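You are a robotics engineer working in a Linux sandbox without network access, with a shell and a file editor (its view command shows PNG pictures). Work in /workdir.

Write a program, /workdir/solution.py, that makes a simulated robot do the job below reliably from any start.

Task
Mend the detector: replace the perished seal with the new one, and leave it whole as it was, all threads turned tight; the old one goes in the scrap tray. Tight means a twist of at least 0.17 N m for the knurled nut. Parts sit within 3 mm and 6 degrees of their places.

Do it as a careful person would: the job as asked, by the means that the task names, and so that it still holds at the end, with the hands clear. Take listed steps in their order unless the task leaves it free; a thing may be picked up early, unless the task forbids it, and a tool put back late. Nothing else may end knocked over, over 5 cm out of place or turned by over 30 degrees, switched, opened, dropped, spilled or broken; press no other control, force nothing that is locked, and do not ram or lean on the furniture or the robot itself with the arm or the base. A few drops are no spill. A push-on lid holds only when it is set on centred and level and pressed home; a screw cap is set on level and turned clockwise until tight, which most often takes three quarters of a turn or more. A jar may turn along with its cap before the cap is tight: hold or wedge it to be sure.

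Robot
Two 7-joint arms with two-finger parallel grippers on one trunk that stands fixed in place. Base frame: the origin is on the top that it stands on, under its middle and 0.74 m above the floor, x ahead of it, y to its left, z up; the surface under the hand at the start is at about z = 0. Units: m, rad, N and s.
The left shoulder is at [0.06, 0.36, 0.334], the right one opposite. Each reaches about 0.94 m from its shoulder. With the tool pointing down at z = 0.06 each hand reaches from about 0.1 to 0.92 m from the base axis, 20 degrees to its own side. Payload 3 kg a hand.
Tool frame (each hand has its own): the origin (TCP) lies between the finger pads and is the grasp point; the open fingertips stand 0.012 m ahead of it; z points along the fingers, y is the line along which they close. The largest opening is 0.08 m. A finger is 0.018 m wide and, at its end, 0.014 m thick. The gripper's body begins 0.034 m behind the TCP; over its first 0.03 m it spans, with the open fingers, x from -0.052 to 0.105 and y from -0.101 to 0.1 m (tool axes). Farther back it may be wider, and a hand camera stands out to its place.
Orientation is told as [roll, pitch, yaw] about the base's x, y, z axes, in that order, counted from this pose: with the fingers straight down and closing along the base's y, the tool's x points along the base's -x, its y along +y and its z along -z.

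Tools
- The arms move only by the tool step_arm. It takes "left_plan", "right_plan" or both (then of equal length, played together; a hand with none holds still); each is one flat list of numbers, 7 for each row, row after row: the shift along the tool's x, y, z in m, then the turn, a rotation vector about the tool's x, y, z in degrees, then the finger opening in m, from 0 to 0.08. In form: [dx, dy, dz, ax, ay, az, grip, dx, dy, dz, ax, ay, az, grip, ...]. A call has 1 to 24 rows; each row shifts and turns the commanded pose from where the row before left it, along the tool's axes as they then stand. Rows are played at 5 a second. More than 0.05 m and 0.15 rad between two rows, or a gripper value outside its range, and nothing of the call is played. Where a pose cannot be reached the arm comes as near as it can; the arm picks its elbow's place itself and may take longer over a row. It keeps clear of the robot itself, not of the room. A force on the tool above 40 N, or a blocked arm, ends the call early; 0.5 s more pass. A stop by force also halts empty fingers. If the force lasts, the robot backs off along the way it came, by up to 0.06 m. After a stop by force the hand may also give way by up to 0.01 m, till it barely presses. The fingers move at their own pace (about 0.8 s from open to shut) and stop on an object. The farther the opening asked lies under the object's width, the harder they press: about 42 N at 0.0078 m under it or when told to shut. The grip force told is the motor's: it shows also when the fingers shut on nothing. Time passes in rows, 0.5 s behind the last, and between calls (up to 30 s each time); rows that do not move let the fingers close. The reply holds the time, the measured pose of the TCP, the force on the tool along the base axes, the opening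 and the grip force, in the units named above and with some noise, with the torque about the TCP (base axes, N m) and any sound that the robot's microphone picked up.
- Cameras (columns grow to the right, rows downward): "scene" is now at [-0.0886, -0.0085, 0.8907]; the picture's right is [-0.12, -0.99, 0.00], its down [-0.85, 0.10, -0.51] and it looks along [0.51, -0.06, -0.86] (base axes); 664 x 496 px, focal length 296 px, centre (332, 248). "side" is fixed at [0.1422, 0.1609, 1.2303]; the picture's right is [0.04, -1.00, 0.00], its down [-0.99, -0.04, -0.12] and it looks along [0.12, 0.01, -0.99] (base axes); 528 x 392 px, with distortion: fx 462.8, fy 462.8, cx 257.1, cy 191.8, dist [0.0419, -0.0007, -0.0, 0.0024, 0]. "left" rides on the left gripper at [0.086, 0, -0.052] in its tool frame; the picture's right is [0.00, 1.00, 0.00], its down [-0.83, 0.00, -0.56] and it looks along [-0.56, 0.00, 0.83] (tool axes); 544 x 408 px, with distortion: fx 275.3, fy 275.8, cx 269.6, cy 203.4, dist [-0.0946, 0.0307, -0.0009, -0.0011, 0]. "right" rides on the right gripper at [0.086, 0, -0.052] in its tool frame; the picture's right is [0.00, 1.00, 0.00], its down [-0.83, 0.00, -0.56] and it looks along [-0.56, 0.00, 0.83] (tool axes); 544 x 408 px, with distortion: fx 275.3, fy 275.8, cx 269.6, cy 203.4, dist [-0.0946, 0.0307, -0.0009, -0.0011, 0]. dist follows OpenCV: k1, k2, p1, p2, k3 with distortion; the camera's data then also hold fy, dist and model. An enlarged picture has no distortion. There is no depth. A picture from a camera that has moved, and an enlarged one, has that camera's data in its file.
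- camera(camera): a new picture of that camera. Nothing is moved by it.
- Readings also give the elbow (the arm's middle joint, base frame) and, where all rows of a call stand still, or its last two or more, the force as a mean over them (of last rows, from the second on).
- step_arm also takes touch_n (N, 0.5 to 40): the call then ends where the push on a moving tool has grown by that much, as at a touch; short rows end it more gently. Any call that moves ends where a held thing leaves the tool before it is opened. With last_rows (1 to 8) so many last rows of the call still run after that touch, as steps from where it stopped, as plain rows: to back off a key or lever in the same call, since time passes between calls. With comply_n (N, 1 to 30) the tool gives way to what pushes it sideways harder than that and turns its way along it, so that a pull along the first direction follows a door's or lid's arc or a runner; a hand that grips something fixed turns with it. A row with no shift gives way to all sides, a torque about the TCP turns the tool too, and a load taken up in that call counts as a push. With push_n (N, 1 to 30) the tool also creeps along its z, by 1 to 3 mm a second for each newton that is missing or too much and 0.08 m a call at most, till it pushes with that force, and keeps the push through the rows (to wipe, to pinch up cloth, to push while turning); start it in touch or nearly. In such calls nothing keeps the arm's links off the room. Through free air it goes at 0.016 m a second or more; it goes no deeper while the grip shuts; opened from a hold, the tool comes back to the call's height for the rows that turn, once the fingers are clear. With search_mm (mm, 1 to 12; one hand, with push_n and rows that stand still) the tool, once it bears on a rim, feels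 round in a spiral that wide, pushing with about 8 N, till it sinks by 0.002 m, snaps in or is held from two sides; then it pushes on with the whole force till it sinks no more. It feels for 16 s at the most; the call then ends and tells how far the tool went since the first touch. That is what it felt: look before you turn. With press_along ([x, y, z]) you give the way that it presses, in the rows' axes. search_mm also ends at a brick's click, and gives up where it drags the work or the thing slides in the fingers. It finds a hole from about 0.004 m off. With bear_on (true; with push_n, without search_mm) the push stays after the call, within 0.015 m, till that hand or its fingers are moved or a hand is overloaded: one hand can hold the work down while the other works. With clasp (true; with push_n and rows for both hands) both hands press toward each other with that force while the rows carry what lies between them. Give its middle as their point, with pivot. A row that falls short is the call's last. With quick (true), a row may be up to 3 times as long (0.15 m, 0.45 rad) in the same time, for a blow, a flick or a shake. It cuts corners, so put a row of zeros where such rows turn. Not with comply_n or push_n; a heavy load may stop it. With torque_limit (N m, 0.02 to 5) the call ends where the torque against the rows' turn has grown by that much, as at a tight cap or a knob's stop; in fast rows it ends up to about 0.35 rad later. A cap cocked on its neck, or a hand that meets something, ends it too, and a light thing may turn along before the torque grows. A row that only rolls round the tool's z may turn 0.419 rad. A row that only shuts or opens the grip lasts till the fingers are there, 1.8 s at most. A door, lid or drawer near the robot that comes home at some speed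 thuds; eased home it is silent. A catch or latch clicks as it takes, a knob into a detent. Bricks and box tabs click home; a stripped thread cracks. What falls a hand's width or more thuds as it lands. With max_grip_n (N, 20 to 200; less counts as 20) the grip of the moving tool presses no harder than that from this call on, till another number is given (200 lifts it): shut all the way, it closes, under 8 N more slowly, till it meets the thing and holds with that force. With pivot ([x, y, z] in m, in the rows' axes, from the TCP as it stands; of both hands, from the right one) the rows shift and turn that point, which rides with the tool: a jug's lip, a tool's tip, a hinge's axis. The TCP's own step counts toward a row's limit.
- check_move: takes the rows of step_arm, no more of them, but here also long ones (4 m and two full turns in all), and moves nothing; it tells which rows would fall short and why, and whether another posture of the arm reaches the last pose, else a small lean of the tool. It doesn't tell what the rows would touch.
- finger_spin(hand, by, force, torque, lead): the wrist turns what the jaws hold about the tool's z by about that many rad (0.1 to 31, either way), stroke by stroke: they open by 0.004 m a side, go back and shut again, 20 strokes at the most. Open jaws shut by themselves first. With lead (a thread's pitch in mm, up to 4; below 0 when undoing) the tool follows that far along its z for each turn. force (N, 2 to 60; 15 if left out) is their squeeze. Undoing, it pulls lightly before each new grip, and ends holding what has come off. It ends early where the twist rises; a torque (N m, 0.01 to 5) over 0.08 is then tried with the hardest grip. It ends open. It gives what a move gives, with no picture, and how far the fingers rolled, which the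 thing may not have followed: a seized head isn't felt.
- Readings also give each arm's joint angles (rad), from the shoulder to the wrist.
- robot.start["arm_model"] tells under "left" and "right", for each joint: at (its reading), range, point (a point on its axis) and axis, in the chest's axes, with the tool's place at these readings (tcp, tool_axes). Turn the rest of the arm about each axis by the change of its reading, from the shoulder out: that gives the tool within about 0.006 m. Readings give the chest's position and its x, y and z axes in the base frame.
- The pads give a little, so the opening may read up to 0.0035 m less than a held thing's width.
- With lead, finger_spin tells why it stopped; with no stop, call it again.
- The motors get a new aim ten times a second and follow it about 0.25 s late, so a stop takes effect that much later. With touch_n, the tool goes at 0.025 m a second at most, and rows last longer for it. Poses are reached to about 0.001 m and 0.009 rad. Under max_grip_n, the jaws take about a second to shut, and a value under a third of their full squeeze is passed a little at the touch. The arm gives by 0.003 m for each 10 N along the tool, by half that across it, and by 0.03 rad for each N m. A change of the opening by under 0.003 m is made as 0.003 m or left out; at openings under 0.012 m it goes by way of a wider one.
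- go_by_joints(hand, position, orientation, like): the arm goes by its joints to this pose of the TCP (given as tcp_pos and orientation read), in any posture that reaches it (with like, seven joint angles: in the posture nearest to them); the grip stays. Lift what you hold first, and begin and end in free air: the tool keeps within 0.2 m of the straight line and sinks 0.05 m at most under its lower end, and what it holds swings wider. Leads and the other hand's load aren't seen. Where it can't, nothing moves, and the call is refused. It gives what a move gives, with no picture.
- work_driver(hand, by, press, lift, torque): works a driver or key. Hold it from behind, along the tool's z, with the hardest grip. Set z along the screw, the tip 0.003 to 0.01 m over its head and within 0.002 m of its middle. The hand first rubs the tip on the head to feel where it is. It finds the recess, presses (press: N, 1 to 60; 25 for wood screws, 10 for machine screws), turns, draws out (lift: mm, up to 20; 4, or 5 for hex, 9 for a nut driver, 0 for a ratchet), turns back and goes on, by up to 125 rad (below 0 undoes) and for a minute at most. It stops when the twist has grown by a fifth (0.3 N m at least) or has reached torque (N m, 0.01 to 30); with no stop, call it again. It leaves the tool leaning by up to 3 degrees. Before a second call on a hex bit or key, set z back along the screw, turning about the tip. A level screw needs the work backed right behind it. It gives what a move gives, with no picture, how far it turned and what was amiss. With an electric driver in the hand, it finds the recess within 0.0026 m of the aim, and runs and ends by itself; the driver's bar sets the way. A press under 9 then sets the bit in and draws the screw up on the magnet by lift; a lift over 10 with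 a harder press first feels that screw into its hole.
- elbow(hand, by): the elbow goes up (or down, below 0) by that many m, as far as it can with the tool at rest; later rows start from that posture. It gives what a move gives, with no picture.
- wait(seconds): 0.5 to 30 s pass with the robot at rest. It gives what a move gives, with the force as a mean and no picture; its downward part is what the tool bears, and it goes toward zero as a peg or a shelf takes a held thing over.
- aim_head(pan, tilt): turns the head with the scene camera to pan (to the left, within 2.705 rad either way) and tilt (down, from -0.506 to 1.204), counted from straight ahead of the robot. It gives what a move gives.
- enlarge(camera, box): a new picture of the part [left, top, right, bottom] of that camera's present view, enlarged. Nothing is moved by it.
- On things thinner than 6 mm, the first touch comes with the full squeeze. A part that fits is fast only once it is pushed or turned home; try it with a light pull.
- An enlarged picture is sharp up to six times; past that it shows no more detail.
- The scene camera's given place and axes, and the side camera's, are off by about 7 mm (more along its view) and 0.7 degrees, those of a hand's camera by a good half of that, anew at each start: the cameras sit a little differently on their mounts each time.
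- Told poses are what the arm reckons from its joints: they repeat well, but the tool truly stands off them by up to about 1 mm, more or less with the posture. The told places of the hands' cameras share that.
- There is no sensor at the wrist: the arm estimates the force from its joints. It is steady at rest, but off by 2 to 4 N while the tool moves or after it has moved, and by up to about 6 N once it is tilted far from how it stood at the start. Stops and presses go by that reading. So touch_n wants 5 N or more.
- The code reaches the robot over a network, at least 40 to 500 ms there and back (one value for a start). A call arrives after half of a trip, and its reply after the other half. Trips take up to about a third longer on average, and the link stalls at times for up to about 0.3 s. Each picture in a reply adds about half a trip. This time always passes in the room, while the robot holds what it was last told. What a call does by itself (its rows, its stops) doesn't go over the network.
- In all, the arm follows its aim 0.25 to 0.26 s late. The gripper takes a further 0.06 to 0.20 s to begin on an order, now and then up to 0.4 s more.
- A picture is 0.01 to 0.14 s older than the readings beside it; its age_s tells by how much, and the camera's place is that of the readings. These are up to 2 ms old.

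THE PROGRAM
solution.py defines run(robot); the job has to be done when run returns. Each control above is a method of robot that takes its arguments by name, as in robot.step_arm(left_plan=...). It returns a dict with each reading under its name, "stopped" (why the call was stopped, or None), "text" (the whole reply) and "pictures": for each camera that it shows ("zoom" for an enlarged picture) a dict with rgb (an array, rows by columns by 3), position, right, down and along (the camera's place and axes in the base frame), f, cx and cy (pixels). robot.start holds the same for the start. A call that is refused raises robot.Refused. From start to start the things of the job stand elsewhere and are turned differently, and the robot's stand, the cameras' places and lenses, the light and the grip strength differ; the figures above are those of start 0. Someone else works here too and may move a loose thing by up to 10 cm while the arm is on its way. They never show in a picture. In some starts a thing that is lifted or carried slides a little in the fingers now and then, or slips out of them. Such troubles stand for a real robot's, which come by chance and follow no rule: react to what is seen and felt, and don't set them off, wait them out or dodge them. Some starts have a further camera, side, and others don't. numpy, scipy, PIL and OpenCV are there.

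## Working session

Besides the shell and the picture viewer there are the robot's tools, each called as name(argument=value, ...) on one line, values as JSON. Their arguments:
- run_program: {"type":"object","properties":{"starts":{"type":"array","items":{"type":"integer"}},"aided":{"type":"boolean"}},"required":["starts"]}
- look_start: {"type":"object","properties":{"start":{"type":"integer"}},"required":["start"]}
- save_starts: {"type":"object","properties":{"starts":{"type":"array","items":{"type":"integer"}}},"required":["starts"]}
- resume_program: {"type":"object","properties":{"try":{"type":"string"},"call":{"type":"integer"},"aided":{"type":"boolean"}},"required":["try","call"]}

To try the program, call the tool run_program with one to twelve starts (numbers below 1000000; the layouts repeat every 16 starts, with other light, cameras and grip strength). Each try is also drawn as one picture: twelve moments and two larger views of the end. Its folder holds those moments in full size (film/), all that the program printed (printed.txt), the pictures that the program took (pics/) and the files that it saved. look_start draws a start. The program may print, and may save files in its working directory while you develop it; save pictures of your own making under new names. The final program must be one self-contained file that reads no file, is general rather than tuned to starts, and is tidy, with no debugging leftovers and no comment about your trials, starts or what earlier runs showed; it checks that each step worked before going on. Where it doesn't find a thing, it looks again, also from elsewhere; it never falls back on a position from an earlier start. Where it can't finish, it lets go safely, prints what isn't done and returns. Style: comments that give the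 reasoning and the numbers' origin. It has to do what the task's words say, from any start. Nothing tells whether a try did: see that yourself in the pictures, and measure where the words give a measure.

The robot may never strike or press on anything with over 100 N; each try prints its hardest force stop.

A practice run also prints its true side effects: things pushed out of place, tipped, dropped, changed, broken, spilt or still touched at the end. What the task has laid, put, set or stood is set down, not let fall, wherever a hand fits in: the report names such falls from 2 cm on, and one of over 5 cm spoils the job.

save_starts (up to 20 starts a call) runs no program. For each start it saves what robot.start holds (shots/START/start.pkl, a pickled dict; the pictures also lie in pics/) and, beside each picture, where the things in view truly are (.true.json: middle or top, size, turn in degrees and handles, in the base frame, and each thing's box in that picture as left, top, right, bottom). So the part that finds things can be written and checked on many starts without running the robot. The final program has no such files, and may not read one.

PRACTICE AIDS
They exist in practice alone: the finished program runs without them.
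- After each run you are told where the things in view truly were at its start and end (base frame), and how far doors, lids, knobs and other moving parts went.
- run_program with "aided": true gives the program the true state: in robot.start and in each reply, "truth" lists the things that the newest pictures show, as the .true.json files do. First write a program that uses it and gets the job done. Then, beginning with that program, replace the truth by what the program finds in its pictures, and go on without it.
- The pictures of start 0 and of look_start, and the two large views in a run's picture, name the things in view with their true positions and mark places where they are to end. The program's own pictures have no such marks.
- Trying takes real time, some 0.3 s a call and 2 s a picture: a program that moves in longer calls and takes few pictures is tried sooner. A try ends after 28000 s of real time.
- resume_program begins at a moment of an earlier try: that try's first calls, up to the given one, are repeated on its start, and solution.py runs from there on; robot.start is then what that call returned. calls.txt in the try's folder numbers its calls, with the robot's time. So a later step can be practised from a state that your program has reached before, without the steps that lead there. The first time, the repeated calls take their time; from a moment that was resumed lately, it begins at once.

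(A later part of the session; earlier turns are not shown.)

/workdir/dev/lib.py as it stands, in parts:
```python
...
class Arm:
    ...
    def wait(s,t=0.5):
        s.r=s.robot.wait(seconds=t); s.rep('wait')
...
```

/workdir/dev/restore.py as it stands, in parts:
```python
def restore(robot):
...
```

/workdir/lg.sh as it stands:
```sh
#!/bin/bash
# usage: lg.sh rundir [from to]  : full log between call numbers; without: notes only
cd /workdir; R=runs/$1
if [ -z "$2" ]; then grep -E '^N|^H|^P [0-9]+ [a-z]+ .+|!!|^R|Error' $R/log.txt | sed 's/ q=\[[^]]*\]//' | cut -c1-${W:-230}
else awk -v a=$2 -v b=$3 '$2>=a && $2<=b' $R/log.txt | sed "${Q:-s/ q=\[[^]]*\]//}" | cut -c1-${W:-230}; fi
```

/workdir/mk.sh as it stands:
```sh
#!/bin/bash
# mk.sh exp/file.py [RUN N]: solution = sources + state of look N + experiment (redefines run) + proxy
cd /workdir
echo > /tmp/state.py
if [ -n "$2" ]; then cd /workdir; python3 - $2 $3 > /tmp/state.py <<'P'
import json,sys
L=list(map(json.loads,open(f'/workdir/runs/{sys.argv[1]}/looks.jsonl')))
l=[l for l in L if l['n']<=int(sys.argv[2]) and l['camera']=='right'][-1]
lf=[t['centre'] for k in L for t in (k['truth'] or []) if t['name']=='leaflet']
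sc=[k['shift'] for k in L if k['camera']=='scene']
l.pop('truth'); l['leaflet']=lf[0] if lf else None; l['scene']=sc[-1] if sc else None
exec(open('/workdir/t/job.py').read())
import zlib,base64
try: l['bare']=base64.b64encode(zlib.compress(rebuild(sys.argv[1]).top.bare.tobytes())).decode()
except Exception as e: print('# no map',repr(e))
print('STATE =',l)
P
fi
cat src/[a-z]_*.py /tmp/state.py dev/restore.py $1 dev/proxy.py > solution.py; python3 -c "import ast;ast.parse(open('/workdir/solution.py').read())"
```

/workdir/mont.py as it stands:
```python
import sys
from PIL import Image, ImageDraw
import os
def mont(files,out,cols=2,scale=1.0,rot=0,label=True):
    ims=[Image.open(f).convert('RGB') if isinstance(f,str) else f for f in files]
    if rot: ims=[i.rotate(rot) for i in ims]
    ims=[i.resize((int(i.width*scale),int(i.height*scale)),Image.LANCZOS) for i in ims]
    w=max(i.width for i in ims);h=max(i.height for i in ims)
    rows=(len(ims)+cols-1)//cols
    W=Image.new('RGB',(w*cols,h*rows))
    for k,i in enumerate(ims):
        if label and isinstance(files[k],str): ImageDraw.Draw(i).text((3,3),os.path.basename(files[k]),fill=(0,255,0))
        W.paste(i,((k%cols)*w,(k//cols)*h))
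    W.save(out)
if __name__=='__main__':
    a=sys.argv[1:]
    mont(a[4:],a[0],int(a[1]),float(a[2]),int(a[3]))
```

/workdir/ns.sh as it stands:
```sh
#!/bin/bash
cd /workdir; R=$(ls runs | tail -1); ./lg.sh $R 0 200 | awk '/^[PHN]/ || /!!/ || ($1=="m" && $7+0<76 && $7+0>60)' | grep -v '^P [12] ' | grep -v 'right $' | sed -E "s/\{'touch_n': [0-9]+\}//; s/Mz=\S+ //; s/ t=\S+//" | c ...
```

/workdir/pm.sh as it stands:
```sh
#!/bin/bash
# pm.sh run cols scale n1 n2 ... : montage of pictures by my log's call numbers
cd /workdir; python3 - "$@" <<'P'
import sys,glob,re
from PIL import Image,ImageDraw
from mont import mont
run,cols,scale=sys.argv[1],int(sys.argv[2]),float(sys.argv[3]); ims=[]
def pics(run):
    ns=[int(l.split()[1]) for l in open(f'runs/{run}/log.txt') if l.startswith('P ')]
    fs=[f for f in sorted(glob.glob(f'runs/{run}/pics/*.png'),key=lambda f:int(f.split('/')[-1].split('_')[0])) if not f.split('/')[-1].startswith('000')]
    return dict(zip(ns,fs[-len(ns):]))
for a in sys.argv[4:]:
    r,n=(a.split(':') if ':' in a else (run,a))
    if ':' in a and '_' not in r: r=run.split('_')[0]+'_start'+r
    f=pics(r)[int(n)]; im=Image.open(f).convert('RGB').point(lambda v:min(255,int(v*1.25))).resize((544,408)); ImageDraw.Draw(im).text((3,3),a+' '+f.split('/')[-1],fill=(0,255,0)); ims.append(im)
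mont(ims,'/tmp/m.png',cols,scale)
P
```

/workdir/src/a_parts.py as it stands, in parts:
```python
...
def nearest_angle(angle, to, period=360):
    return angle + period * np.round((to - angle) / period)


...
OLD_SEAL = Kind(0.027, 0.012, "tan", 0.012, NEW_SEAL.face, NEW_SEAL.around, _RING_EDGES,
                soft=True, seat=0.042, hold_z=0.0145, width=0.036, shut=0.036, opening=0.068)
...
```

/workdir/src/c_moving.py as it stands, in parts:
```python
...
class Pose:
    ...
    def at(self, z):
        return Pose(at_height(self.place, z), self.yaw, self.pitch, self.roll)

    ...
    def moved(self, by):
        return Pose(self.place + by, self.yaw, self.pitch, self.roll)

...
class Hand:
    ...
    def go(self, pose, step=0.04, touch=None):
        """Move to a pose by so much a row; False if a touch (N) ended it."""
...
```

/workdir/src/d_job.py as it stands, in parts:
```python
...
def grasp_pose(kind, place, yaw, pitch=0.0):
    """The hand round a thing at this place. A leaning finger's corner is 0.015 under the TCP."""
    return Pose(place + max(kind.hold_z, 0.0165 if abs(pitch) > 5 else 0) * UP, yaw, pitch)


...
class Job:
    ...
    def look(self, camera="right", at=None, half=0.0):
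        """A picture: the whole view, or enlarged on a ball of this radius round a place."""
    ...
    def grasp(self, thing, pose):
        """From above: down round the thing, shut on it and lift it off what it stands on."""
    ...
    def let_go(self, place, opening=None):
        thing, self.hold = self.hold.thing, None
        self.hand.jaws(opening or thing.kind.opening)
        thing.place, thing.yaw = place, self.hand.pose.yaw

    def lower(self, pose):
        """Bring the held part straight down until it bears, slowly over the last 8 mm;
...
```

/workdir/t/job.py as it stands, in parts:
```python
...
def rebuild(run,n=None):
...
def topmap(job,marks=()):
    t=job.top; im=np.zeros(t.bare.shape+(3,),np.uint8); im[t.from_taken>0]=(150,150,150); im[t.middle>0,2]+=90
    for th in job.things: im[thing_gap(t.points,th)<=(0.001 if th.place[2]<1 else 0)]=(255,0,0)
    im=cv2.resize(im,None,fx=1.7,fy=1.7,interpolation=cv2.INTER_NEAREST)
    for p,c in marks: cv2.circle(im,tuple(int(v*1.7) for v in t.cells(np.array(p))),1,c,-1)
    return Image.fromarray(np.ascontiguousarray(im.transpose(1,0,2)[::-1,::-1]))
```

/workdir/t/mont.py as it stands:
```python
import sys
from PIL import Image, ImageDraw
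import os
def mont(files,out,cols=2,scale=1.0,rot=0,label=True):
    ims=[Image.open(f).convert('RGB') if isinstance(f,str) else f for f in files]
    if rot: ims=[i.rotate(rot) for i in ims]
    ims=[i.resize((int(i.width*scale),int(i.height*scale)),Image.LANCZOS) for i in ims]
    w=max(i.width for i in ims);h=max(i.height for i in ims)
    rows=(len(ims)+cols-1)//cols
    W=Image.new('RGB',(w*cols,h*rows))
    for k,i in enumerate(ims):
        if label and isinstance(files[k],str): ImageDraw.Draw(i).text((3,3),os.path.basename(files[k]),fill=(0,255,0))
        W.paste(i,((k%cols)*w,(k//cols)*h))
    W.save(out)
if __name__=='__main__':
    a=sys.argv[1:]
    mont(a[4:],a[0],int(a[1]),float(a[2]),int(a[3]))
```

```bash
cd /workdir && f(){ ./lg.sh $1 $2 $3 | sed -E "s/\{'touch_n': [0-9]+\}//; s/Mz=\S+ //" | cut -c1-${4:-130}; }; for r in 076_start21 076_start20 076_start25; do for n in $(./lg.sh $r | grep 'TROUBLE a part' | awk '{print $2}'); do echo "== $r $n"; f $r $((n-5)) $((n+1)) | grep -v '^P.*right $'; done; done; n=$(./lg.sh 076_start21 | grep 'TROUBLE a part' | awk '{print $2}'); f 076_start21 $((n+2)) $((n+22)) | grep -v '^P.*right $'
```

```text
== 076_start21 235
m 230 t=428.8 11 [342.0 130.5 129.7] [-0.3 73.9 -52.5] F[0.8 -2.4 1.1] w=36.5 gf=3.1   
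m 231 t=431.4 10 [343.0 130.2 225.1] [-0.3 73.8 -52.6] F[1.9 -2.1 -1.6] w=36.5 gf=2.9   
m 233 t=433.8 8 [244.9 -84.9 224.8] [0.2 45.3 -37.5] F[0.8 -0.5 -1.8] w=36.5 gf=2.8   
P 234 right float[335 140 73] old[243 -83 193]t13
H 234 perished seal [-20.7 0.3 15.8] tilt 13 w 36.5
m 235 t=434.8 4 [244.4 -85.2 219.4] [-0.1 45.4 -37.5] F[0.2 -0.8 -1.4] w=35.9 gf=0.1  !! stopped in row 1 (right hand): the held t
N 235 t=434.8 TROUBLE a part has slipped out of the fingers
P 236 right old[245 -87 10]
H 236 perished seal [-150.1 -0.8 137.5] tilt 0 w 35.9
== 076_start20 169
m 164 t=343.4 24 [342.7 131.0 80.2] [0.8 73.7 -51.1] F[0.5 -1.4 -0.4] w=68.0 gf=0.0   
m 165 t=344.3 1 [342.6 130.9 75.5] [0.8 73.7 -51.1] F[-0.6 -1.6 -0.7] w=68.0 gf=0.1   
N 166 t=344.3 sits perished seal [ 0.6485 -1.1129  0.    ] 0 0.6109 0.6758
m 167 t=347.3 10 [343.2 131.4 55.7] [-0.3 73.9 -52.4] F[-0.2 -1.3 -1.9] w=68.0 gf=0.1   
m 168 t=348.4 1 [343.7 130.3 55.7] [-0.3 73.9 -52.4] F[0.3 -3.2 -1.8] w=51.2 gf=41.3   
m 169 t=350.3 6 [342.8 130.2 76.9] [-0.3 73.9 -52.4] F[-1.7 -0.4 -2.9] w=36.0 gf=0.0  !! stopped in row 6 (right hand): the held t
N 169 t=350.3 TROUBLE a part has slipped out of the fingers
== 076_start20 394
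m 390 t=713.5 1 [185.3 89.7 60.8] [-0.1 0.1 149.5] F[-1.0 1.4 1.0] w=42.0 gf=0.0   
m 391 t=714.6 2 [185.0 89.5 35.7] [0.2 -0.3 149.5] F[-1.2 0.5 -0.2] w=42.0 gf=0.1   
m 392 t=716.1 4 [185.1 89.9 16.3] [0.2 -0.2 149.5] F[0.0 2.6 -1.0] w=42.0 gf=0.0   
m 393 t=717.3 1 [185.2 89.9 16.4] [0.2 -0.2 149.5] F[-0.9 1.7 0.1] w=24.0 gf=35.4   
m 394 t=719.3 7 [185.1 89.6 51.5] [0.0 0.0 149.5] F[0.1 0.2 -0.9] w=19.0 gf=0.0  !! stopped in row 7 (right hand): the held thing 
N 394 t=719.3 TROUBLE a part has slipped out of the fingers
P 395 right nut[193 93 8]
H 395 knurled nut [5.1 -6.9 35.0] tilt 0 w 19.0
== 076_start25 177
m 173 t=354.2 1 [134.7 140.2 225.0] [0.4 0.0 90.2] F[0.2 1.5 -2.4] w=51.5 gf=37.8   
m 174 t=356.8 9 [384.8 64.4 225.2] [-0.3 0.0 97.1] F[0.4 0.9 -1.3] w=51.5 gf=37.8   
P 175 right head[384 65 233]y-83t1
H 175 vent head [-0.7 0.7 0.2] tilt 1 w 51.5
N 175 t=356.8 park vent head [0.385  0.0652 0.013 ] 97.6
m 176 t=359.1 6 [384.6 65.1 53.1] [-0.1 -0.1 97.5] F[0.2 -0.5 -0.8] w=51.5 gf=37.7   
m 177 t=359.8 7 [384.7 64.9 48.5] [0.0 -0.1 97.5] F[-0.5 0.1 -0.9] w=41.7 gf=0.1  !! stopped in row 1 (right hand): the held thing
N 177 t=359.8 TROUBLE a part has slipped out of the fingers
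P 178 right head[384 65 21]y-83
H 178 vent head [-0.1 0.7 35.5] tilt 0 w 41.7
== 076_start25 366
m 361 t=613.8 2 [372.9 13.5 62.1] [-0.1 -0.1 65.1] F[0.6 0.8 -2.7] w=49.5 gf=0.0   
m 362 t=615.8 7 [372.1 13.8 30.3] [0.0 0.0 65.1] F[0.1 -0.3 -0.1] w=49.5 gf=0.1   
m 363 t=617.6 1 [372.6 13.9 30.4] [0.1 0.1 65.1] F[0.6 -0.7 0.1] w=23.0 gf=37.9   
m 364 t=620.0 8 [372.9 13.4 64.9] [0.0 0.1 65.1] F[-0.6 0.2 -3.0] w=23.0 gf=37.3   
m 366 t=621.9 4 [373.1 13.5 190.8] [0.1 0.2 65.1] F[1.3 0.1 -1.7] w=14.8 gf=0.1  !! stopped in row 4 (right hand): the held thing 
N 366 t=621.9 TROUBLE a part has slipped out of the fingers
P 367 right head[379 23 21]y-60
H 367 vent head [-11.6 -1.7 160.8] tilt 0 w 14.8
m 237 t=436.3 1 [244.3 -85.2 219.2] [0.0 45.3 -37.5] F[0.3 -1.1 -1.7] w=67.8 gf=0.1   
m 238 t=437.7 4 [244.1 -85.7 359.9] [0.1 45.1 -37.5] F[1.0 -3.2 -1.3] w=67.8 gf=0.1   
m 239 t=440.8 go_by_joints [349.5 -49.6 360.2] [0.0 0.1 92.1] F[0.9 -1.0 0.1] w=67.8 gf=0.1   
N 239 t=440.8 STEP perished seal into the scrap tray
m 241 t=444.1 12 [231.6 -74.6 360.0] [-0.2 45.0 142.1] F[1.0 0.3 -1.0] w=67.8 gf=0.0   
m 242 t=445.7 5 [231.9 -74.9 224.3] [-0.2 45.0 142.0] F[-0.4 1.2 -0.5] w=67.8 gf=0.1   
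m 244 t=447.8 4 [231.7 -74.7 129.5] [-0.2 45.0 142.4] F[-0.2 1.0 -1.2] w=67.8 gf=0.1   
N 245 t=447.8 tray [ 0.238 -0.08   0.   ] (([ 0.2378 -0.081   0.    ] 50.66 1))
N 246 t=447.8 in tray (([ 0.2449 -0.0867  0.004 ] 0.9979 1))
m 247 t=450.5 3 [232.9 -74.6 239.9] [-0.2 44.9 142.4] F[1.0 1.5 -0.8] w=67.8 gf=0.1   
m 248 t=454.5 16 [335.7 140.2 239.9] [0.0 0.1 61.3] F[1.6 0.3 -0.1] w=67.8 gf=0.0   
N 248 t=454.5 STEP new seal on
m 250 t=456.2 4 [205.6 94.1 240.4] [-0.1 -0.2 42.1] F[2.2 0.1 -1.1] w=67.8 gf=0.1   
m 251 t=457.1 1 [205.2 94.4 224.4] [-0.2 0.0 42.2] F[1.5 -0.2 -1.3] w=67.8 gf=0.0   
m 253 t=459.4 6 [204.1 94.9 56.8] [0.1 0.1 42.3] F[1.7 -1.1 0.7] w=67.8 gf=0.1   
N 254 t=459.4 close new seal [0.2049 0.0945 0.    ] (([0.2011 0.0961 0.    ] 0 1 ))
m 256 t=461.4 1 [201.0 96.4 57.2] [0.1 0.0 42.8] F[2.2 -1.4 -0.1] w=71.8 gf=0.0   
m 257 t=462.4 2 [200.9 96.5 32.2] [0.1 0.0 42.8] F[2.0 -1.3 -0.6] w=71.8 gf=0.1   
```

```bash
cd /workdir && for r in $(ls runs); do [ -f runs/$r/log.txt ] || continue; ./lg.sh $r 0 3000 2>/dev/null | awk -v r=$r '/N .* STEP/{s=$0; sub(/.*STEP /,"",s)} /DROP/{d=$2} /!!.*held thing/{ if ($2>d+3 || d=="") {match($0,/\[[^]]*\]/); p=substr($0,RSTART,RLENGTH); match($0,/w=[0-9.]+ gf=[0-9.]+/); print r, $2, s, p, substr($0,RSTART,RLENGTH)}}'; done | awk '{split($NF,a,"="); if (a[2]<1.5 || $0 ~ /tube/) print}' | cut -c1-130
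```

```text
030_start10 74  [336.8 96.9 189.1] w=17.4 gf=0.0
039_start10 143 off [238.7 80.4 359.6] w=18.8 gf=0.0
041_start10 266 second nut on [185.1 90.8 168.0] w=18.2 gf=0.0
041_start11 264 second nut on [300.6 213.4 225.2] w=18.9 gf=0.1
041_start5 235 vent head on [534.8 -85.5 47.8] w=44.1 gf=0.0
041_start5 277 second nut on [184.4 188.6 44.7] w=19.4 gf=0.0
041_start5 297 second nut on [249.6 184.3 215.0] w=18.9 gf=0.0
042_start18 209 new [185.0 190.4 139.5] w=37.2 gf=0.1
043_start25 27 N 5 t=374.5 STEP [143.2 130.9 116.8] w=34.7 gf=0.7
049_start10 307 second nut on [238.3 121.4 224.7] w=18.2 gf=0.0
049_start11 263 second nut on [412.6 86.6 186.7] w=19.2 gf=0.0
049_start38 168 perished seal into the scrap tray [327.3 131.7 119.7] w=35.8 gf=0.1
049_start38 204 perished seal into the scrap tray [328.0 131.3 116.7] w=35.8 gf=0.1
050_start38 28  [326.8 131.5 121.6] w=34.9 gf=0.0
051_start38 5  [327.1 131.6 138.5] w=35.8 gf=0.0
053_start38 20 scrap [329.0 129.1 135.6] w=25.9 gf=1.0
054_start46 6  [192.9 180.5 115.5] w=47.0 gf=0.1
054_start46 18  [193.6 180.3 107.2] w=43.5 gf=0.0
054_start46 30  [192.1 180.1 121.8] w=31.0 gf=0.8
059_start42 208 perished seal into the scrap tray [342.5 129.8 124.5] w=35.0 gf=0.1
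059_start42 239 perished seal into the scrap tray [342.6 130.1 107.6] w=36.1 gf=0.1
059_start48 108 second nut off [460.6 40.5 225.0] w=19.3 gf=0.0
060_start46 22  [191.8 178.9 125.1] w=34.0 gf=0.1
061_start46 275  [192.8 179.2 110.1] w=35.9 gf=0.4
062_start51 169 perished seal into the scrap tray [339.7 132.1 74.8] w=36.2 gf=0.6
064_start63 261 vent head on [184.7 189.6 44.5] w=43.5 gf=0.1
070_start54 14 new seal on [336.0 141.1 128.2] w=36.5 gf=0.1
073_start54 39 head [271.7 161.4 215.0] w=41.4 gf=0.0
075_start10 102 second nut off [336.3 180.8 215.0] w=18.2 gf=0.1
075_start5 73 first nut off [435.8 15.1 116.4] w=18.7 gf=0.6
075_start5 152 first nut off [508.1 -19.3 170.0] w=19.3 gf=0.0
076_start20 169 perished seal into the scrap tray [342.8 130.2 76.9] w=36.0 gf=0.0
076_start20 394 first nut on [185.1 89.6 51.5] w=19.0 gf=0.0
076_start21 235 perished seal into the scrap tray [244.4 -85.2 219.4] w=35.9 gf=0.1
076_start25 177 vent head off [384.7 64.9 48.5] w=41.7 gf=0.1
076_start25 366 vent head on [373.1 13.5 190.8] w=14.8 gf=0.1
```

```bash
cd /workdir && sed -n '234,248p' runs/076_start21/calls.txt | cut -c1-60 | tr '\n' ';'; cat > exp/e21.py <<'E'

def run(robot):
    job=restore(robot); hand=job.hand; seal=job.old_seal
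    job.look()
    if MODE:
        seal.place=np.array([0.2449,-0.0867,0.004])
        pose=grasp_pose(OLD_SEAL,seal.place,nearest_angle(job.tray.yaw+90,hand.pose.yaw,180))
        hand.go(pose.at(0.13))
        job.grasp(seal,pose)
        job.look()
        job.lower(pose); job.let_go(seal.place); hand.go(pose.at(0.13)); job.look()
E
(cat exp/e21.py; echo "MODE=0") > /tmp/x.py; ./mk.sh /tmp/x.py 076_start21 246
```

```text
234 434.0 s enlarge;235 434.8 s step_arm;236 435.0 s enlarge;237 436.3 s step_arm;238 437.7 s step_arm;239 440.8 s go_by_joints;240 440.9 s check_move;241 444.1 s step_arm;242 445.7 s step_arm;243 445.8 s enlarge;244 447.8 s step_arm;245 447.9 s enlarge;246 448.4 s enlarge;247 450.5 s step_arm;248 454.5 s step_arm;
```

resume_program(try="076_start21", call=246, aided=true)

```text
start 21: the program ran to its end; ended at 450 s after 4 calls; force stops 0; side effects: fob seal old was dropped, not set down; picture: runs/077_start21/film.png
truly, at the start (base frame, m): detector float middle [0.335, 0.14, 0.073], turned -90.0 degrees; seal middle [0.201, 0.096, 0.006], turned -109.0 degrees; sight tube middle [0.335, 0.14, 0.094], turned -90.0 degrees; vent head middle [0.335, 0.14, 0.164], turned -90.0 degrees; knurled nut middle [0.335, 0.181, 0.163], turned -90.0 degrees; knurled nut middle [0.335, 0.099, 0.163], turned -90.0 degrees; perished seal middle [0.335, 0.14, 0.048], turned -90.0 degrees; scrap tray top [0.238, -0.081, 0.004], turned -129.0 degrees; leaflet middle [0.543, 0.429, 0.133], turned -90.0 degrees
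truly, at the end (base frame, m): detector float middle [0.335, 0.14, 0.073], turned -90.0 degrees; seal middle [0.201, 0.096, 0.006], turned -109.0 degrees; sight tube middle [0.209, 0.215, 0.04], turned -99.0 degrees; top gasket middle [0.209, 0.215, 0.082], turned -99.0 degrees; vent head middle [0.386, -0.21, 0.021], turned -80.0 degrees; knurled nut middle [0.486, -0.108, 0.008], turned 25.0 degrees; knurled nut middle [0.435, 0.015, 0.008], turned 98.0 degrees; perished seal middle [0.245, -0.087, 0.01], turned -83.0 degrees; scrap tray top [0.238, -0.081, 0.004], turned -129.0 degrees; scrap tray middle [0.238, -0.081, 0.011], turned -129.0 degrees
```

```bash
cd /workdir && (cat exp/e21.py; echo "MODE=1") > /tmp/x.py; ./mk.sh /tmp/x.py 076_start21 246
```

```text
(no output)
```

resume_program(try="076_start21", call=246, aided=true)

```text
start 21: the program ran to its end; ended at 467 s after 16 calls; force stops 0; side effects: fob seal old was dropped, not set down; picture: runs/078_start21/film.png
truly, at the start (base frame, m): detector float middle [0.335, 0.14, 0.073], turned -90.0 degrees; seal middle [0.201, 0.096, 0.006], turned -109.0 degrees; sight tube middle [0.335, 0.14, 0.094], turned -90.0 degrees; vent head middle [0.335, 0.14, 0.164], turned -90.0 degrees; knurled nut middle [0.335, 0.181, 0.163], turned -90.0 degrees; knurled nut middle [0.335, 0.099, 0.163], turned -90.0 degrees; perished seal middle [0.335, 0.14, 0.048], turned -90.0 degrees; scrap tray top [0.238, -0.081, 0.004], turned -129.0 degrees; leaflet middle [0.543, 0.429, 0.133], turned -90.0 degrees
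truly, at the end (base frame, m): detector float middle [0.335, 0.14, 0.073], turned -90.0 degrees; seal middle [0.201, 0.096, 0.006], turned -109.0 degrees; sight tube middle [0.209, 0.215, 0.04], turned -99.0 degrees; top gasket middle [0.209, 0.215, 0.082], turned -99.0 degrees; vent head middle [0.386, -0.21, 0.021], turned -80.0 degrees; knurled nut middle [0.486, -0.108, 0.008], turned 25.0 degrees; knurled nut middle [0.435, 0.015, 0.008], turned 98.0 degrees; perished seal middle [0.248, -0.084, 0.01], turned -84.0 degrees; scrap tray top [0.241, -0.078, 0.004], turned -129.0 degrees; scrap tray middle [0.241, -0.078, 0.011], turned -129.0 degrees
```

```bash
cd /workdir && ./lg.sh 078_start21 0 30 | sed -E "s/\{'touch_n': [0-9]+\}//; s/Mz=\S+ //" | cut -c1-150; ls runs/078_start21; cat runs/078_start21/printed.txt; ./pm.sh 078_start21 3 0.8 4 11 16
```

```text
P 1 right float[335 140 73] seal[201 96 6] tube[209 215 40] gasket[209 215 82] head[386 -210 21]y-80 nut[486 -108 8] nut[435 15 8] old[245 -87 10] tra
P 2 scene 
m 3 t=450.0 wait [231.5 -74.7 129.7] [-0.2 44.9 142.4] F[-0.2 1.0 -1.2] w=67.8 gf=0.1 {'seconds': 0.5}  
P 4 right 
m 5 t=452.3 6 [245.7 -86.9 129.9] [-0.1 0.2 140.6] F[2.8 0.7 0.0] w=67.8 gf=0.1   
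m 6 t=453.7 3 [245.2 -87.1 61.2] [0.3 0.0 140.6] F[2.2 0.1 -0.6] w=67.8 gf=0.0   
m 7 t=454.7 2 [244.7 -86.8 36.2] [0.3 0.0 140.5] F[2.3 0.6 0.6] w=67.8 gf=0.0   
m 8 t=456.2 4 [245.0 -86.6 18.7] [0.3 0.0 140.5] F[2.7 0.3 0.4] w=67.8 gf=0.0   
m 9 t=457.4 1 [245.1 -86.6 19.2] [0.3 0.0 140.5] F[2.9 0.7 1.7] w=36.5 gf=3.7   
m 10 t=459.7 8 [244.6 -87.7 54.1] [0.0 -0.1 140.8] F[1.9 -0.7 0.5] w=36.5 gf=2.6   
P 11 right old[244 -88 44]
H 11 perished seal [-0.3 0.6 1.6] tilt 0 w 36.5
m 12 t=461.7 6 [244.7 -86.6 26.2] [-0.3 0.2 140.8] F[0.9 0.9 -1.2] w=36.5 gf=2.8   
m 13 t=464.6 11 [244.6 -86.8 16.5] [0.1 -0.2 140.8] F[0.6 2.6 -0.6] w=36.5 gf=3.6  TOUCH 
N 13 t=464.6 above perished seal -0.002
m 14 t=465.9 1 [244.7 -86.8 16.5] [0.0 -0.2 140.8] F[0.7 2.4 -0.5] w=67.8 gf=0.1   
m 15 t=467.2 3 [244.7 -86.2 129.6] [-0.1 0.2 140.8] F[1.6 -0.2 0.6] w=67.8 gf=0.1   
P 16 right old[248 -84 10] tray[241 -78 4]y-129 tray[241 -78 11]y-129
calls.txt
film
film.png
log.txt
looks.jsonl
pics
printed.txt
solution.py
```

View /tmp/m.png

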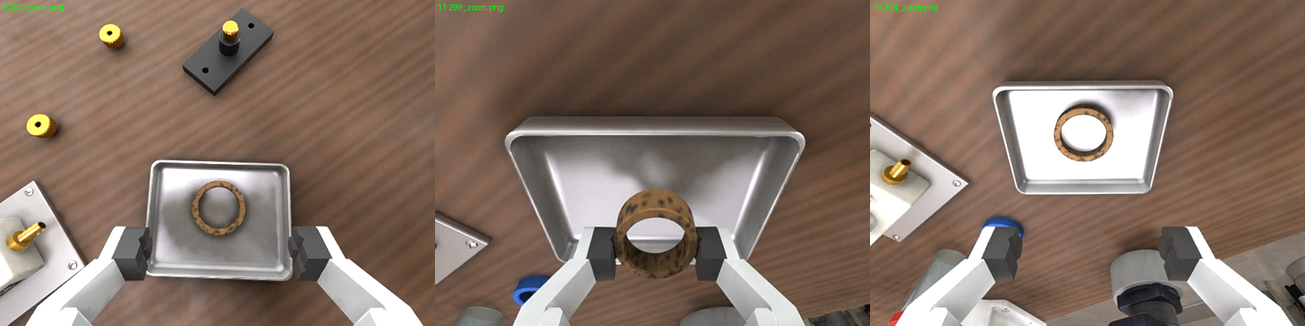

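```bash
cd /workdir && cat > exp/e21.py <<'E'

def run(robot):
    job=restore(robot); hand=job.hand; seal=job.old_seal
    seal.place=np.array([0.2449,-0.0867,0.004])
    pose=grasp_pose(OLD_SEAL,seal.place,nearest_angle(job.tray.yaw+90,hand.pose.yaw,180))
    hand.go(pose.at(0.13))
    job.grasp(seal,pose)
    hand.go(pose.at(0.15)); out=pose.moved(np.array([0.11,0.04,0])); hand.go(out.at(0.15)); job.look()
    robot.wait(seconds=2)
    hand.go(pose.at(0.15)); hand.go(pose.at(0.05))
    job.lower(pose); job.let_go(seal.place); hand.go(pose.at(0.13)); job.look()
E
./mk.sh exp/e21.py 076_start21 246; for r in $(ls runs | grep -E '^(062|064|076)'); do ./lg.sh $r 0 400 | grep -E '^H.*perished' | head -3 | awk -v r=$r '{printf "%s %s %s %s t%s | ", r, $5,$6,$7,$9} END{print ""}'; done | grep -v '^$' | cut -c1-150
```

```text
062_start42 [4.3 0.8 2.1] t6 | 062_start42 [3.7 -0.1 1.1] t7 | 
062_start49 [-12.0 0.4 6.3] t29 | 062_start49 [-11.3 0.0 6.4] t29 | 
062_start50 [4.9 -0.1 0.9] t6 | 062_start50 [4.3 0.2 0.3] t6 | 
062_start51 [-23.4 2.6 7.3] t0 | 062_start51 [-9.7 0.3 2.2] t29 | 062_start51 [-9.9 -0.7 2.4] t29 | 
062_start53 [3.6 0.2 0.2] t5 | 062_start53 [4.1 -0.4 -0.3] t4 | 
062_start54 [-8.7 -0.5 3.3] t29 | 062_start54 [-8.8 -1.1 3.1] t29 | 
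062_start55 [3.1 0.3 2.6] t5 | 062_start55 [2.8 -0.0 2.5] t5 | 
062_start56 [4.7 0.3 1.7] t5 | 062_start56 [4.4 -0.3 1.0] t5 | 
062_start57 [-11.0 -0.3 2.9] t29 | 062_start57 [-10.9 0.0 3.8] t29 | 
062_start58 [4.1 -0.5 0.7] t3 | 062_start58 [4.7 -0.6 0.5] t3 | 
062_start59 [-8.5 -0.2 4.8] t27 | 062_start59 [-8.2 -0.6 4.2] t27 | 
064_start52 [3.2 0.5 1.7] t5 | 064_start52 [2.6 0.5 2.5] t5 | 
064_start60 [3.3 0.7 0.7] t4 | 064_start60 [4.0 0.2 0.6] t4 | 
064_start61 [4.1 -0.1 1.2] t5 | 064_start61 [2.6 -0.6 2.9] t8 | 
064_start62 [3.3 0.1 2.6] t7 | 064_start62 [3.1 -0.2 2.2] t7 | 
064_start63 [3.8 0.5 -0.2] t5 | 064_start63 [3.4 0.3 0.2] t6 | 064_start63 [3.2 0.7 0.4] t6 | 
064_start64 [1.7 -0.3 1.7] t4 | 064_start64 [1.4 -0.6 1.2] t4 | 
064_start65 [3.8 -0.1 1.7] t7 | 064_start65 [4.8 -0.6 1.0] t7 | 
064_start66 [-7.2 0.4 6.1] t22 | 064_start66 [-6.4 0.2 6.3] t22 | 
064_start67 [6.1 0.1 -0.3] t4 | 064_start67 [6.5 -0.1 -0.3] t4 | 
064_start68 [3.5 0.7 2.0] t5 | 064_start68 [4.2 0.3 0.9] t5 | 
064_start69 [6.0 0.2 0.3] t6 | 064_start69 [6.4 0.0 0.9] t6 | 
064_start70 [5.6 0.0 0.6] t5 | 064_start70 [5.9 -0.3 0.5] t5 | 
076_start16 [4.4 0.7 2.1] t6 | 076_start16 [4.6 0.4 2.4] t6 | 
076_start17 [-6.9 -0.4 3.4] t13 | 076_start17 [-6.5 0.3 3.5] t13 | 
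076_start18 [2.9 -0.7 2.4] t2 | 076_start18 [3.2 -0.2 1.2] t2 | 
076_start19 [3.6 0.5 2.3] t6 | 076_start19 [2.9 -0.3 2.3] t6 | 
076_start20 [-6.1 -0.2 5.1] t21 | 076_start20 [-6.5 -0.8 4.1] t21 | 
076_start21 [-20.7 0.3 15.8] t13 | 076_start21 [-150.1 -0.8 137.5] t0 | 
076_start22 [3.6 0.6 1.5] t8 | 076_start22 [2.8 0.3 1.6] t8 | 076_start22 [3.6 0.0 1.4] t8 | 
076_start25 [3.3 -0.7 0.7] t5 | 076_start25 [3.3 -0.3 1.6] t4 | 
076_start26 [2.5 0.1 1.8] t4 | 076_start26 [2.5 0.3 0.7] t3 | 076_start26 [2.4 -0.2 0.8] t4 | 
076_start29 [5.3 0.1 0.6] t5 | 076_start29 [4.7 -0.2 0.6] t5 | 
```

resume_program(try="076_start21", call=246, aided=true)

```text
start 21: the program ran to its end; ended at 476 s after 21 calls; force stops 0; side effects: fob seal old was dropped, not set down; picture: runs/079_start21/film.png
truly, at the start (base frame, m): detector float middle [0.335, 0.14, 0.073], turned -90.0 degrees; seal middle [0.201, 0.096, 0.006], turned -109.0 degrees; sight tube middle [0.335, 0.14, 0.094], turned -90.0 degrees; vent head middle [0.335, 0.14, 0.164], turned -90.0 degrees; knurled nut middle [0.335, 0.181, 0.163], turned -90.0 degrees; knurled nut middle [0.335, 0.099, 0.163], turned -90.0 degrees; perished seal middle [0.335, 0.14, 0.048], turned -90.0 degrees; scrap tray top [0.238, -0.081, 0.004], turned -129.0 degrees; leaflet middle [0.543, 0.429, 0.133], turned -90.0 degrees
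truly, at the end (base frame, m): detector float middle [0.335, 0.14, 0.073], turned -90.0 degrees; seal middle [0.201, 0.096, 0.006], turned -109.0 degrees; sight tube middle [0.209, 0.215, 0.04], turned -99.0 degrees; top gasket middle [0.209, 0.215, 0.082], turned -99.0 degrees; vent head middle [0.386, -0.21, 0.021], turned -80.0 degrees; knurled nut middle [0.486, -0.108, 0.008], turned 25.0 degrees; knurled nut middle [0.435, 0.015, 0.008], turned 98.0 degrees; perished seal middle [0.248, -0.083, 0.01], turned -84.0 degrees; scrap tray top [0.241, -0.077, 0.004], turned -129.0 degrees; scrap tray middle [0.241, -0.077, 0.011], turned -129.0 degrees
```

```bash
cd /workdir && ./lg.sh 076_start21 212 236 | sed -E "s/\{'touch_n': [0-9]+\}//; s/Mz=\S+ //" | cut -c1-150; ./pm.sh 076_start21 2 1.0 234 236
```

```text
m 213 t=396.4 1 [342.1 130.6 225.1] [0.3 0.2 18.0] F[0.3 -1.7 -1.1] w=68.0 gf=0.1   
N 213 t=396.4 sideways [0.3425 0.1304 0.0552] -52.13
m 214 t=400.9 19 [342.6 130.7 225.3] [0.1 73.8 -52.0] F[0.9 0.1 1.0] w=68.0 gf=0.1   
m 215 t=402.1 3 [342.4 130.8 194.8] [0.2 73.9 -51.7] F[0.9 -1.3 0.8] w=68.0 gf=0.1   
m 216 t=407.5 24 [343.1 131.0 75.0] [0.2 73.8 -51.8] F[-0.4 -0.4 1.7] w=68.0 gf=0.1   
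P 217 right 
N 217 t=407.5 sits perished seal [ 0.5004 -0.5053  0.    ] 0 0.5842 0.6661
m 218 t=410.4 10 [342.1 130.4 55.3] [0.1 73.8 -51.8] F[-0.1 -0.6 0.5] w=68.0 gf=0.0   
m 219 t=411.6 1 [342.6 130.3 55.4] [1.3 74.1 -50.7] F[1.7 -1.8 0.5] w=51.2 gf=45.4   
m 220 t=413.5 6 [342.0 130.4 76.5] [-0.7 74.2 -52.6] F[1.5 -1.2 -0.2] w=51.2 gf=44.8   
m 221 t=414.3 1 [345.2 126.1 76.3] [-0.7 74.1 -52.7] F[0.9 -1.6 -0.1] w=51.2 gf=44.3   
m 222 t=415.2 1 [345.5 126.7 74.8] [-0.2 74.4 -52.1] F[0.4 -3.3 4.9] w=51.2 gf=45.0   
m 223 t=416.6 1 [345.6 126.7 74.7] [-0.2 74.5 -52.1] F[0.8 -2.0 0.2] w=68.3 gf=0.1   
P 224 right float[336 139 74]t3 old[337 137 60]t27
N 224 t=416.6 sits perished seal [-4.5356  5.742   0.    ] 0 0.3574 0.3271
m 225 t=419.3 9 [343.4 128.8 56.0] [-0.2 74.1 -52.4] F[0.5 -3.7 -0.5] w=68.3 gf=0.0   
m 226 t=420.4 1 [343.4 128.6 56.2] [1.4 73.7 -50.8] F[0.3 -4.2 0.1] w=51.7 gf=44.8   
m 227 t=422.0 5 [343.5 129.8 73.8] [-0.1 73.9 -52.4] F[1.7 -1.4 0.5] w=51.7 gf=45.1   
m 228 t=423.6 5 [342.9 129.9 90.4] [-0.2 73.9 -52.5] F[1.8 -2.8 0.6] w=51.7 gf=45.0   
m 229 t=425.9 20 [342.2 130.8 108.2] [-0.1 73.9 -52.3] F[1.0 -2.4 0.5] w=36.5 gf=8.9  !! stopped in row 9 (right hand): the held thing left the tool; 
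m 230 t=428.8 11 [342.0 130.5 129.7] [-0.3 73.9 -52.5] F[0.8 -2.4 1.1] w=36.5 gf=3.1   
m 231 t=431.4 10 [343.0 130.2 225.1] [-0.3 73.8 -52.6] F[1.9 -2.1 -1.6] w=36.5 gf=2.9   
m 233 t=433.8 8 [244.9 -84.9 224.8] [0.2 45.3 -37.5] F[0.8 -0.5 -1.8] w=36.5 gf=2.8   
P 234 right float[335 140 73] old[243 -83 193]t13
H 234 perished seal [-20.7 0.3 15.8] tilt 13 w 36.5
m 235 t=434.8 4 [244.4 -85.2 219.4] [-0.1 45.4 -37.5] F[0.2 -0.8 -1.4] w=35.9 gf=0.1  !! stopped in row 1 (right hand): the held thing left the tool; 
N 235 t=434.8 TROUBLE a part has slipped out of the fingers
P 236 right old[245 -87 10]
H 236 perished seal [-150.1 -0.8 137.5] tilt 0 w 35.9
```

View /tmp/m.png

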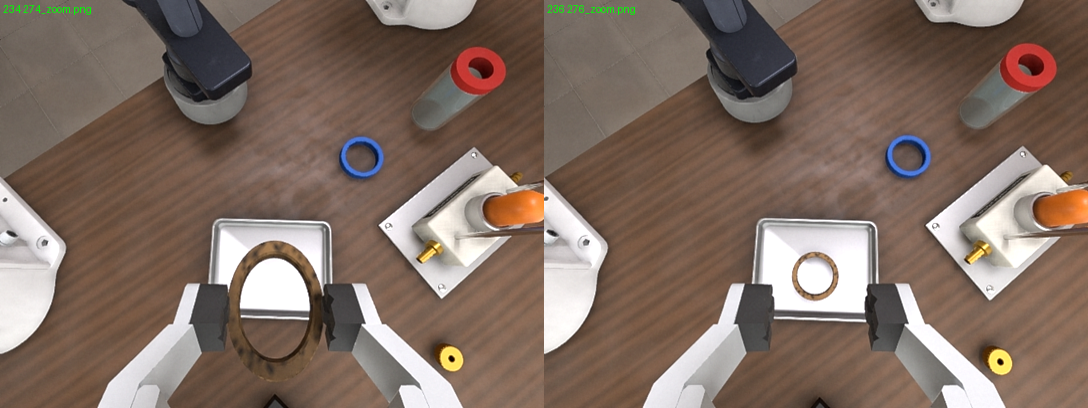

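```bash
cd /workdir && f(){ ./lg.sh $1 $2 $3 | sed -E "s/\{'touch_n': [0-9]+\}//; s/Mz=\S+ //; s/ t=\S+//" | cut -c1-${4:-130}; }; n=$(./lg.sh 076_start18 | grep -m1 'TROUBLE stopped' | awk '{print $2}'); f 076_start18 $((n-16)) $((n+2)) | grep -v '^P.*right $'; echo; n=$(./lg.sh 076_start19 | grep -m1 'TROUBLE test' | awk '{print $2}');  f 076_start19 $n $((n+45)) 200 | grep -E '^(N|c)' | head -14; for r in 19 21 23 26; do echo $r $(./lg.sh 076_start$r | grep 'TROUBLE test' | awk '{print $2}'); done; ./pm.sh 076_start19 2 1.0 $((n+1))
```

```text
m 148 6 [389.4 -25.2 69.4] [-0.2 -0.2 179.7] F[0.6 0.8 0.2] w=42.0 gf=0.1   
N 149 close knurled nut [ 0.3908 -0.0267  0.    ] (([ 0.391  -0.0267  0.    ] 179.6 0.9727 SIDE))
m 152 3 [391.1 -26.6 68.7] [-0.1 -22.3 179.4] F[0.5 0.6 -1.5] w=42.0 gf=0.0   
m 153 2 [391.7 -27.0 44.4] [-0.1 -22.1 179.5] F[-0.1 1.5 -0.8] w=42.0 gf=0.1   
m 154 1 [391.4 -27.2 44.0] [-0.1 -22.1 179.5] F[-0.3 1.4 -0.9] w=42.0 gf=0.1   
m 155 6 [391.2 -26.9 16.2] [-0.1 -22.1 179.5] F[0.1 0.4 -1.3] w=42.0 gf=0.1   
m 156 1 [391.2 -26.9 16.3] [-0.1 -22.1 -180.0] F[-0.2 0.8 -1.0] w=23.7 gf=21.5   
m 157 7 [390.8 -26.7 51.3] [-0.1 -22.1 -180.0] F[0.2 0.2 -1.2] w=23.7 gf=21.5   
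m 159 5 [389.9 -27.2 224.8] [0.0 -22.1 -180.0] F[0.7 -0.2 -2.3] w=23.7 gf=20.9   
m 160 9 [385.2 -34.7 225.0] [-0.4 48.1 179.6] F[2.2 0.8 0.7] w=23.7 gf=21.3   
P 161 right nut[388 -35 221]t20
H 161 knurled nut [-1.1 0.3 0.3] tilt 20 w 23.7
N 161 park knurled nut [ 0.3852 -0.035   0.0165] 180
m 162 6 [385.7 -34.6 56.5] [-0.4 48.0 179.6] F[3.1 0.7 1.5] w=23.7 gf=21.5   
m 163 7 [385.6 -35.4 24.3] [-0.4 48.0 179.6] F[3.0 0.3 1.5] w=23.7 gf=21.5   
m 164 11 [384.9 -34.8 14.9] [0.3 47.9 -179.9] F[2.9 1.0 2.6] w=23.7 gf=21.4  !! stopped in row 11 (right hand): the force on the t
N 164 TROUBLE stopped in row 11 (right hand): the force on the tool passed its limit at 40 N (the readings are from after the stop
P 165 right nut[388 -35 11]t20
H 165 knurled nut [-0.8 0.2 0.4] tilt 20 w 23.7
m 166 24 [385.3 -34.8 131.6] [0.4 48.0 -179.8] F[2.5 -0.6 0.1] w=23.7 gf=21.1   

N 255 TROUBLE test drop
N 260 STEP vent head on
N 263 sits vent head [-5.3108  6.3792  0.    ] -7.609 0.3546 0.2631
N 270 search vent head (([0.4209 0.2865 0.    ] 0.586977) ([0.5049 0.2665 0.    ] 0.56117135) ([0.122 0.212 0.   ] 0.90524423) ([ 0.31 -0.28  0.  ] 0.7449441) ([ 0.318 -0.184  0.   ] 0.7376002))
N 288 search vent head (([0.1289 0.2105 0.    ] 0.89726245) ([0.3689 0.1065 0.    ] 0.73521066) ([0.0209 0.0065 0.    ] 0.6135663) ([0.122 0.212 0.   ] 0.9040138) ([ 0.31 -0.28  0.  ] 0.7446326) ([ 0.
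N 294 search vent head (([ 0.32  -0.192  0.   ] 0.83444893) ([0.44 0.3  0.  ] 0.5907771) ([0.122 0.212 0.   ] 0.9054091) ([ 0.31 -0.28  0.  ] 0.7443104) ([ 0.318 -0.184  0.   ] 0.73537874))
N 300 search vent head (([0.128 0.208 0.   ] 0.8914823) ([0.024 0.004 0.   ] 0.6079157) ([0.122 0.212 0.   ] 0.9034611) ([ 0.31 -0.28  0.  ] 0.74380213) ([ 0.318 -0.184  0.   ] 0.73471767))
19 255
21 107 363
23 106
26 108 324
```

View /tmp/m.png

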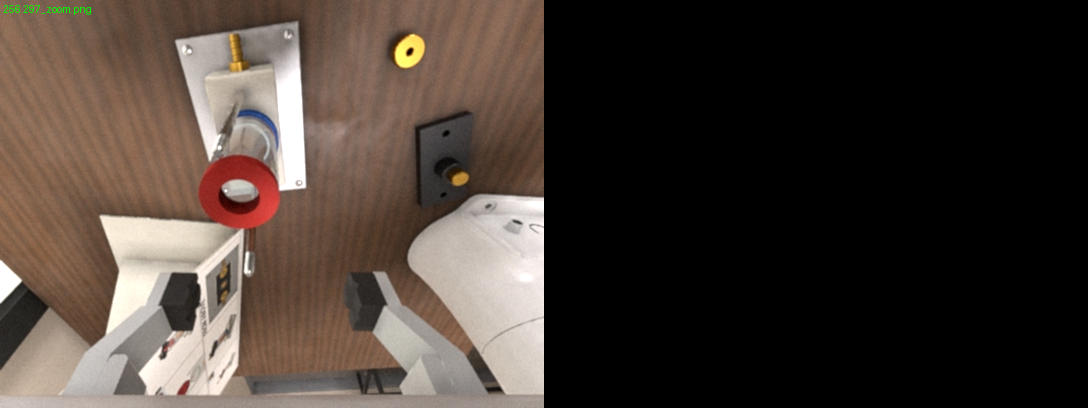

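```bash
cd /workdir && cat t/job.py | head -50; cat t/common.py | head -40
```

```text
exec(open('/workdir/t/common.py').read())
def note(*a): pass
class FakeRobot:
    class Refused(Exception): pass
    def __init__(s): s.start={'right_tcp_pos':[.3,0,.3],'right_joint angles':[0]*7,'right_orientation':[0,0,1.],'right_grip_width':.08}
    def check_move(s,**k): return {'text':''}
def rebuild(run,n=None):
    L=looks(run); job=Job(FakeRobot())
    k=[i for i,l in enumerate(L) if l['things']][0]; last=L[k] if n is None else [l for l in L if l['n']<=n][-1]
    th=last['things']; job.set_detector(np.array(th[0][1]),th[0][2])
    job.things=[job.detector,job.head,job.tube,job.old_seal,*job.nuts,job.new_seal,job.tray]
    first=[l for l in L if len(l['things'])==8][0]
    for t,(nm,p,y) in zip(job.things,first['things']): t.place,t.yaw=np.array(p),y
    R=[l for l in L[:k] if l['camera']=='right']; S=[l for l in L[:k] if l['camera']=='scene']
    sh=[l['shift'] for l in L if l['camera']=='scene'][-1]
    for l in (S[-1],R[0],R[-1]):
        pic=load(l['file']); v=View(pic,l['table'])
        if l['camera']=='right':
            v.set_mount(np.array(L[k]['mount'])); pose=Pose(np.array(l['place']),*l['angles'])
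            for piece in finger_points(l['width'],1)+finger_points(l['width'],-1): v.hide(piece@pose.axes.T+pose.place)
        else:
            v.set_mount(np.zeros(6),job.detector.place-v.refine(v.spot(DETECTOR,job.detector.place,.05)[0]).place)
        job.top.add(v)
    job.top.measure(job.things)
    for t,(nm,p,y) in zip(job.things,th): t.place,t.yaw=np.array(p),y
    return job
def topmap(job,marks=()):
    t=job.top; im=np.zeros(t.bare.shape+(3,),np.uint8); im[t.from_taken>0]=(150,150,150); im[t.middle>0,2]+=90
    for th in job.things: im[thing_gap(t.points,th)<=(0.001 if th.place[2]<1 else 0)]=(255,0,0)
    im=cv2.resize(im,None,fx=1.7,fy=1.7,interpolation=cv2.INTER_NEAREST)
    for p,c in marks: cv2.circle(im,tuple(int(v*1.7) for v in t.cells(np.array(p))),1,c,-1)
    return Image.fromarray(np.ascontiguousarray(im.transpose(1,0,2)[::-1,::-1]))
import sys,pickle,glob,json,time,numpy as np
from PIL import Image
for fn in sorted(glob.glob('/workdir/src/[a-z]_*.py')): exec(compile(open(fn).read(),fn,'exec'))
from mont import mont
np.set_printoptions(precision=2,suppress=True,linewidth=200)
def load(fn):
    j=json.load(open(fn.replace('.png','.json'))); j['rgb']=np.array(Image.open(fn).convert('RGB')); return j
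def draw(pic,v,edges,place,axes=np.eye(3),col=(0,255,0),im=None,k=1):
    if im is None: im=cv2.resize(np.clip(pic['rgb']*1.3,0,255).astype(np.uint8),None,fx=k,fy=k,interpolation=cv2.INTER_CUBIC)
    P=edges[:,0]@axes.T+place; N=edges[:,2]@axes.T
    for p in v.pixel(P[np.sum(N*(v.place-P),1)>0]): cv2.circle(im,(int(round((p[0]+.5)*k-.5)),int(round((p[1]+.5)*k-.5))),1,col,-1)
    return im
def looks(run):
    L=[json.loads(l) for l in open(f'/workdir/runs/{run}/looks.jsonl')]
    fs=sorted(glob.glob(f'/workdir/runs/{run}/pics/*_zoom.png'),key=lambda f:int(f.split('/')[-1].split('_')[0]))
    for l,f in zip(L,fs[-len(L):]): l['file']=f
    return L
def view_of(l,mount=True):
    pic=load(l['file']); v=View(pic,l['table'])
    if mount: v.set_mount(np.array(l['mount']),np.array(l.get('shift',0)))
    return pic,v
```

```bash
cd /workdir && python3 - <<'E'
exec(open('/workdir/t/job.py').read())
ims=[]
for r,mk in (('076_start19',[(0.122,0.212,0)]),('075_start1',[(0.481,0.207,0),(0.501,0.371,0)]),('075_start13',[(0.46,-0.124,0),(0.614,0.026,0)])):
    job=rebuild(r); ims.append(np.array(topmap(job,[(m,(0,255,0)) for m in mk])))
Image.fromarray(np.hstack(ims)).save('/tmp/m.png')
E
```

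```text
(no output)
```

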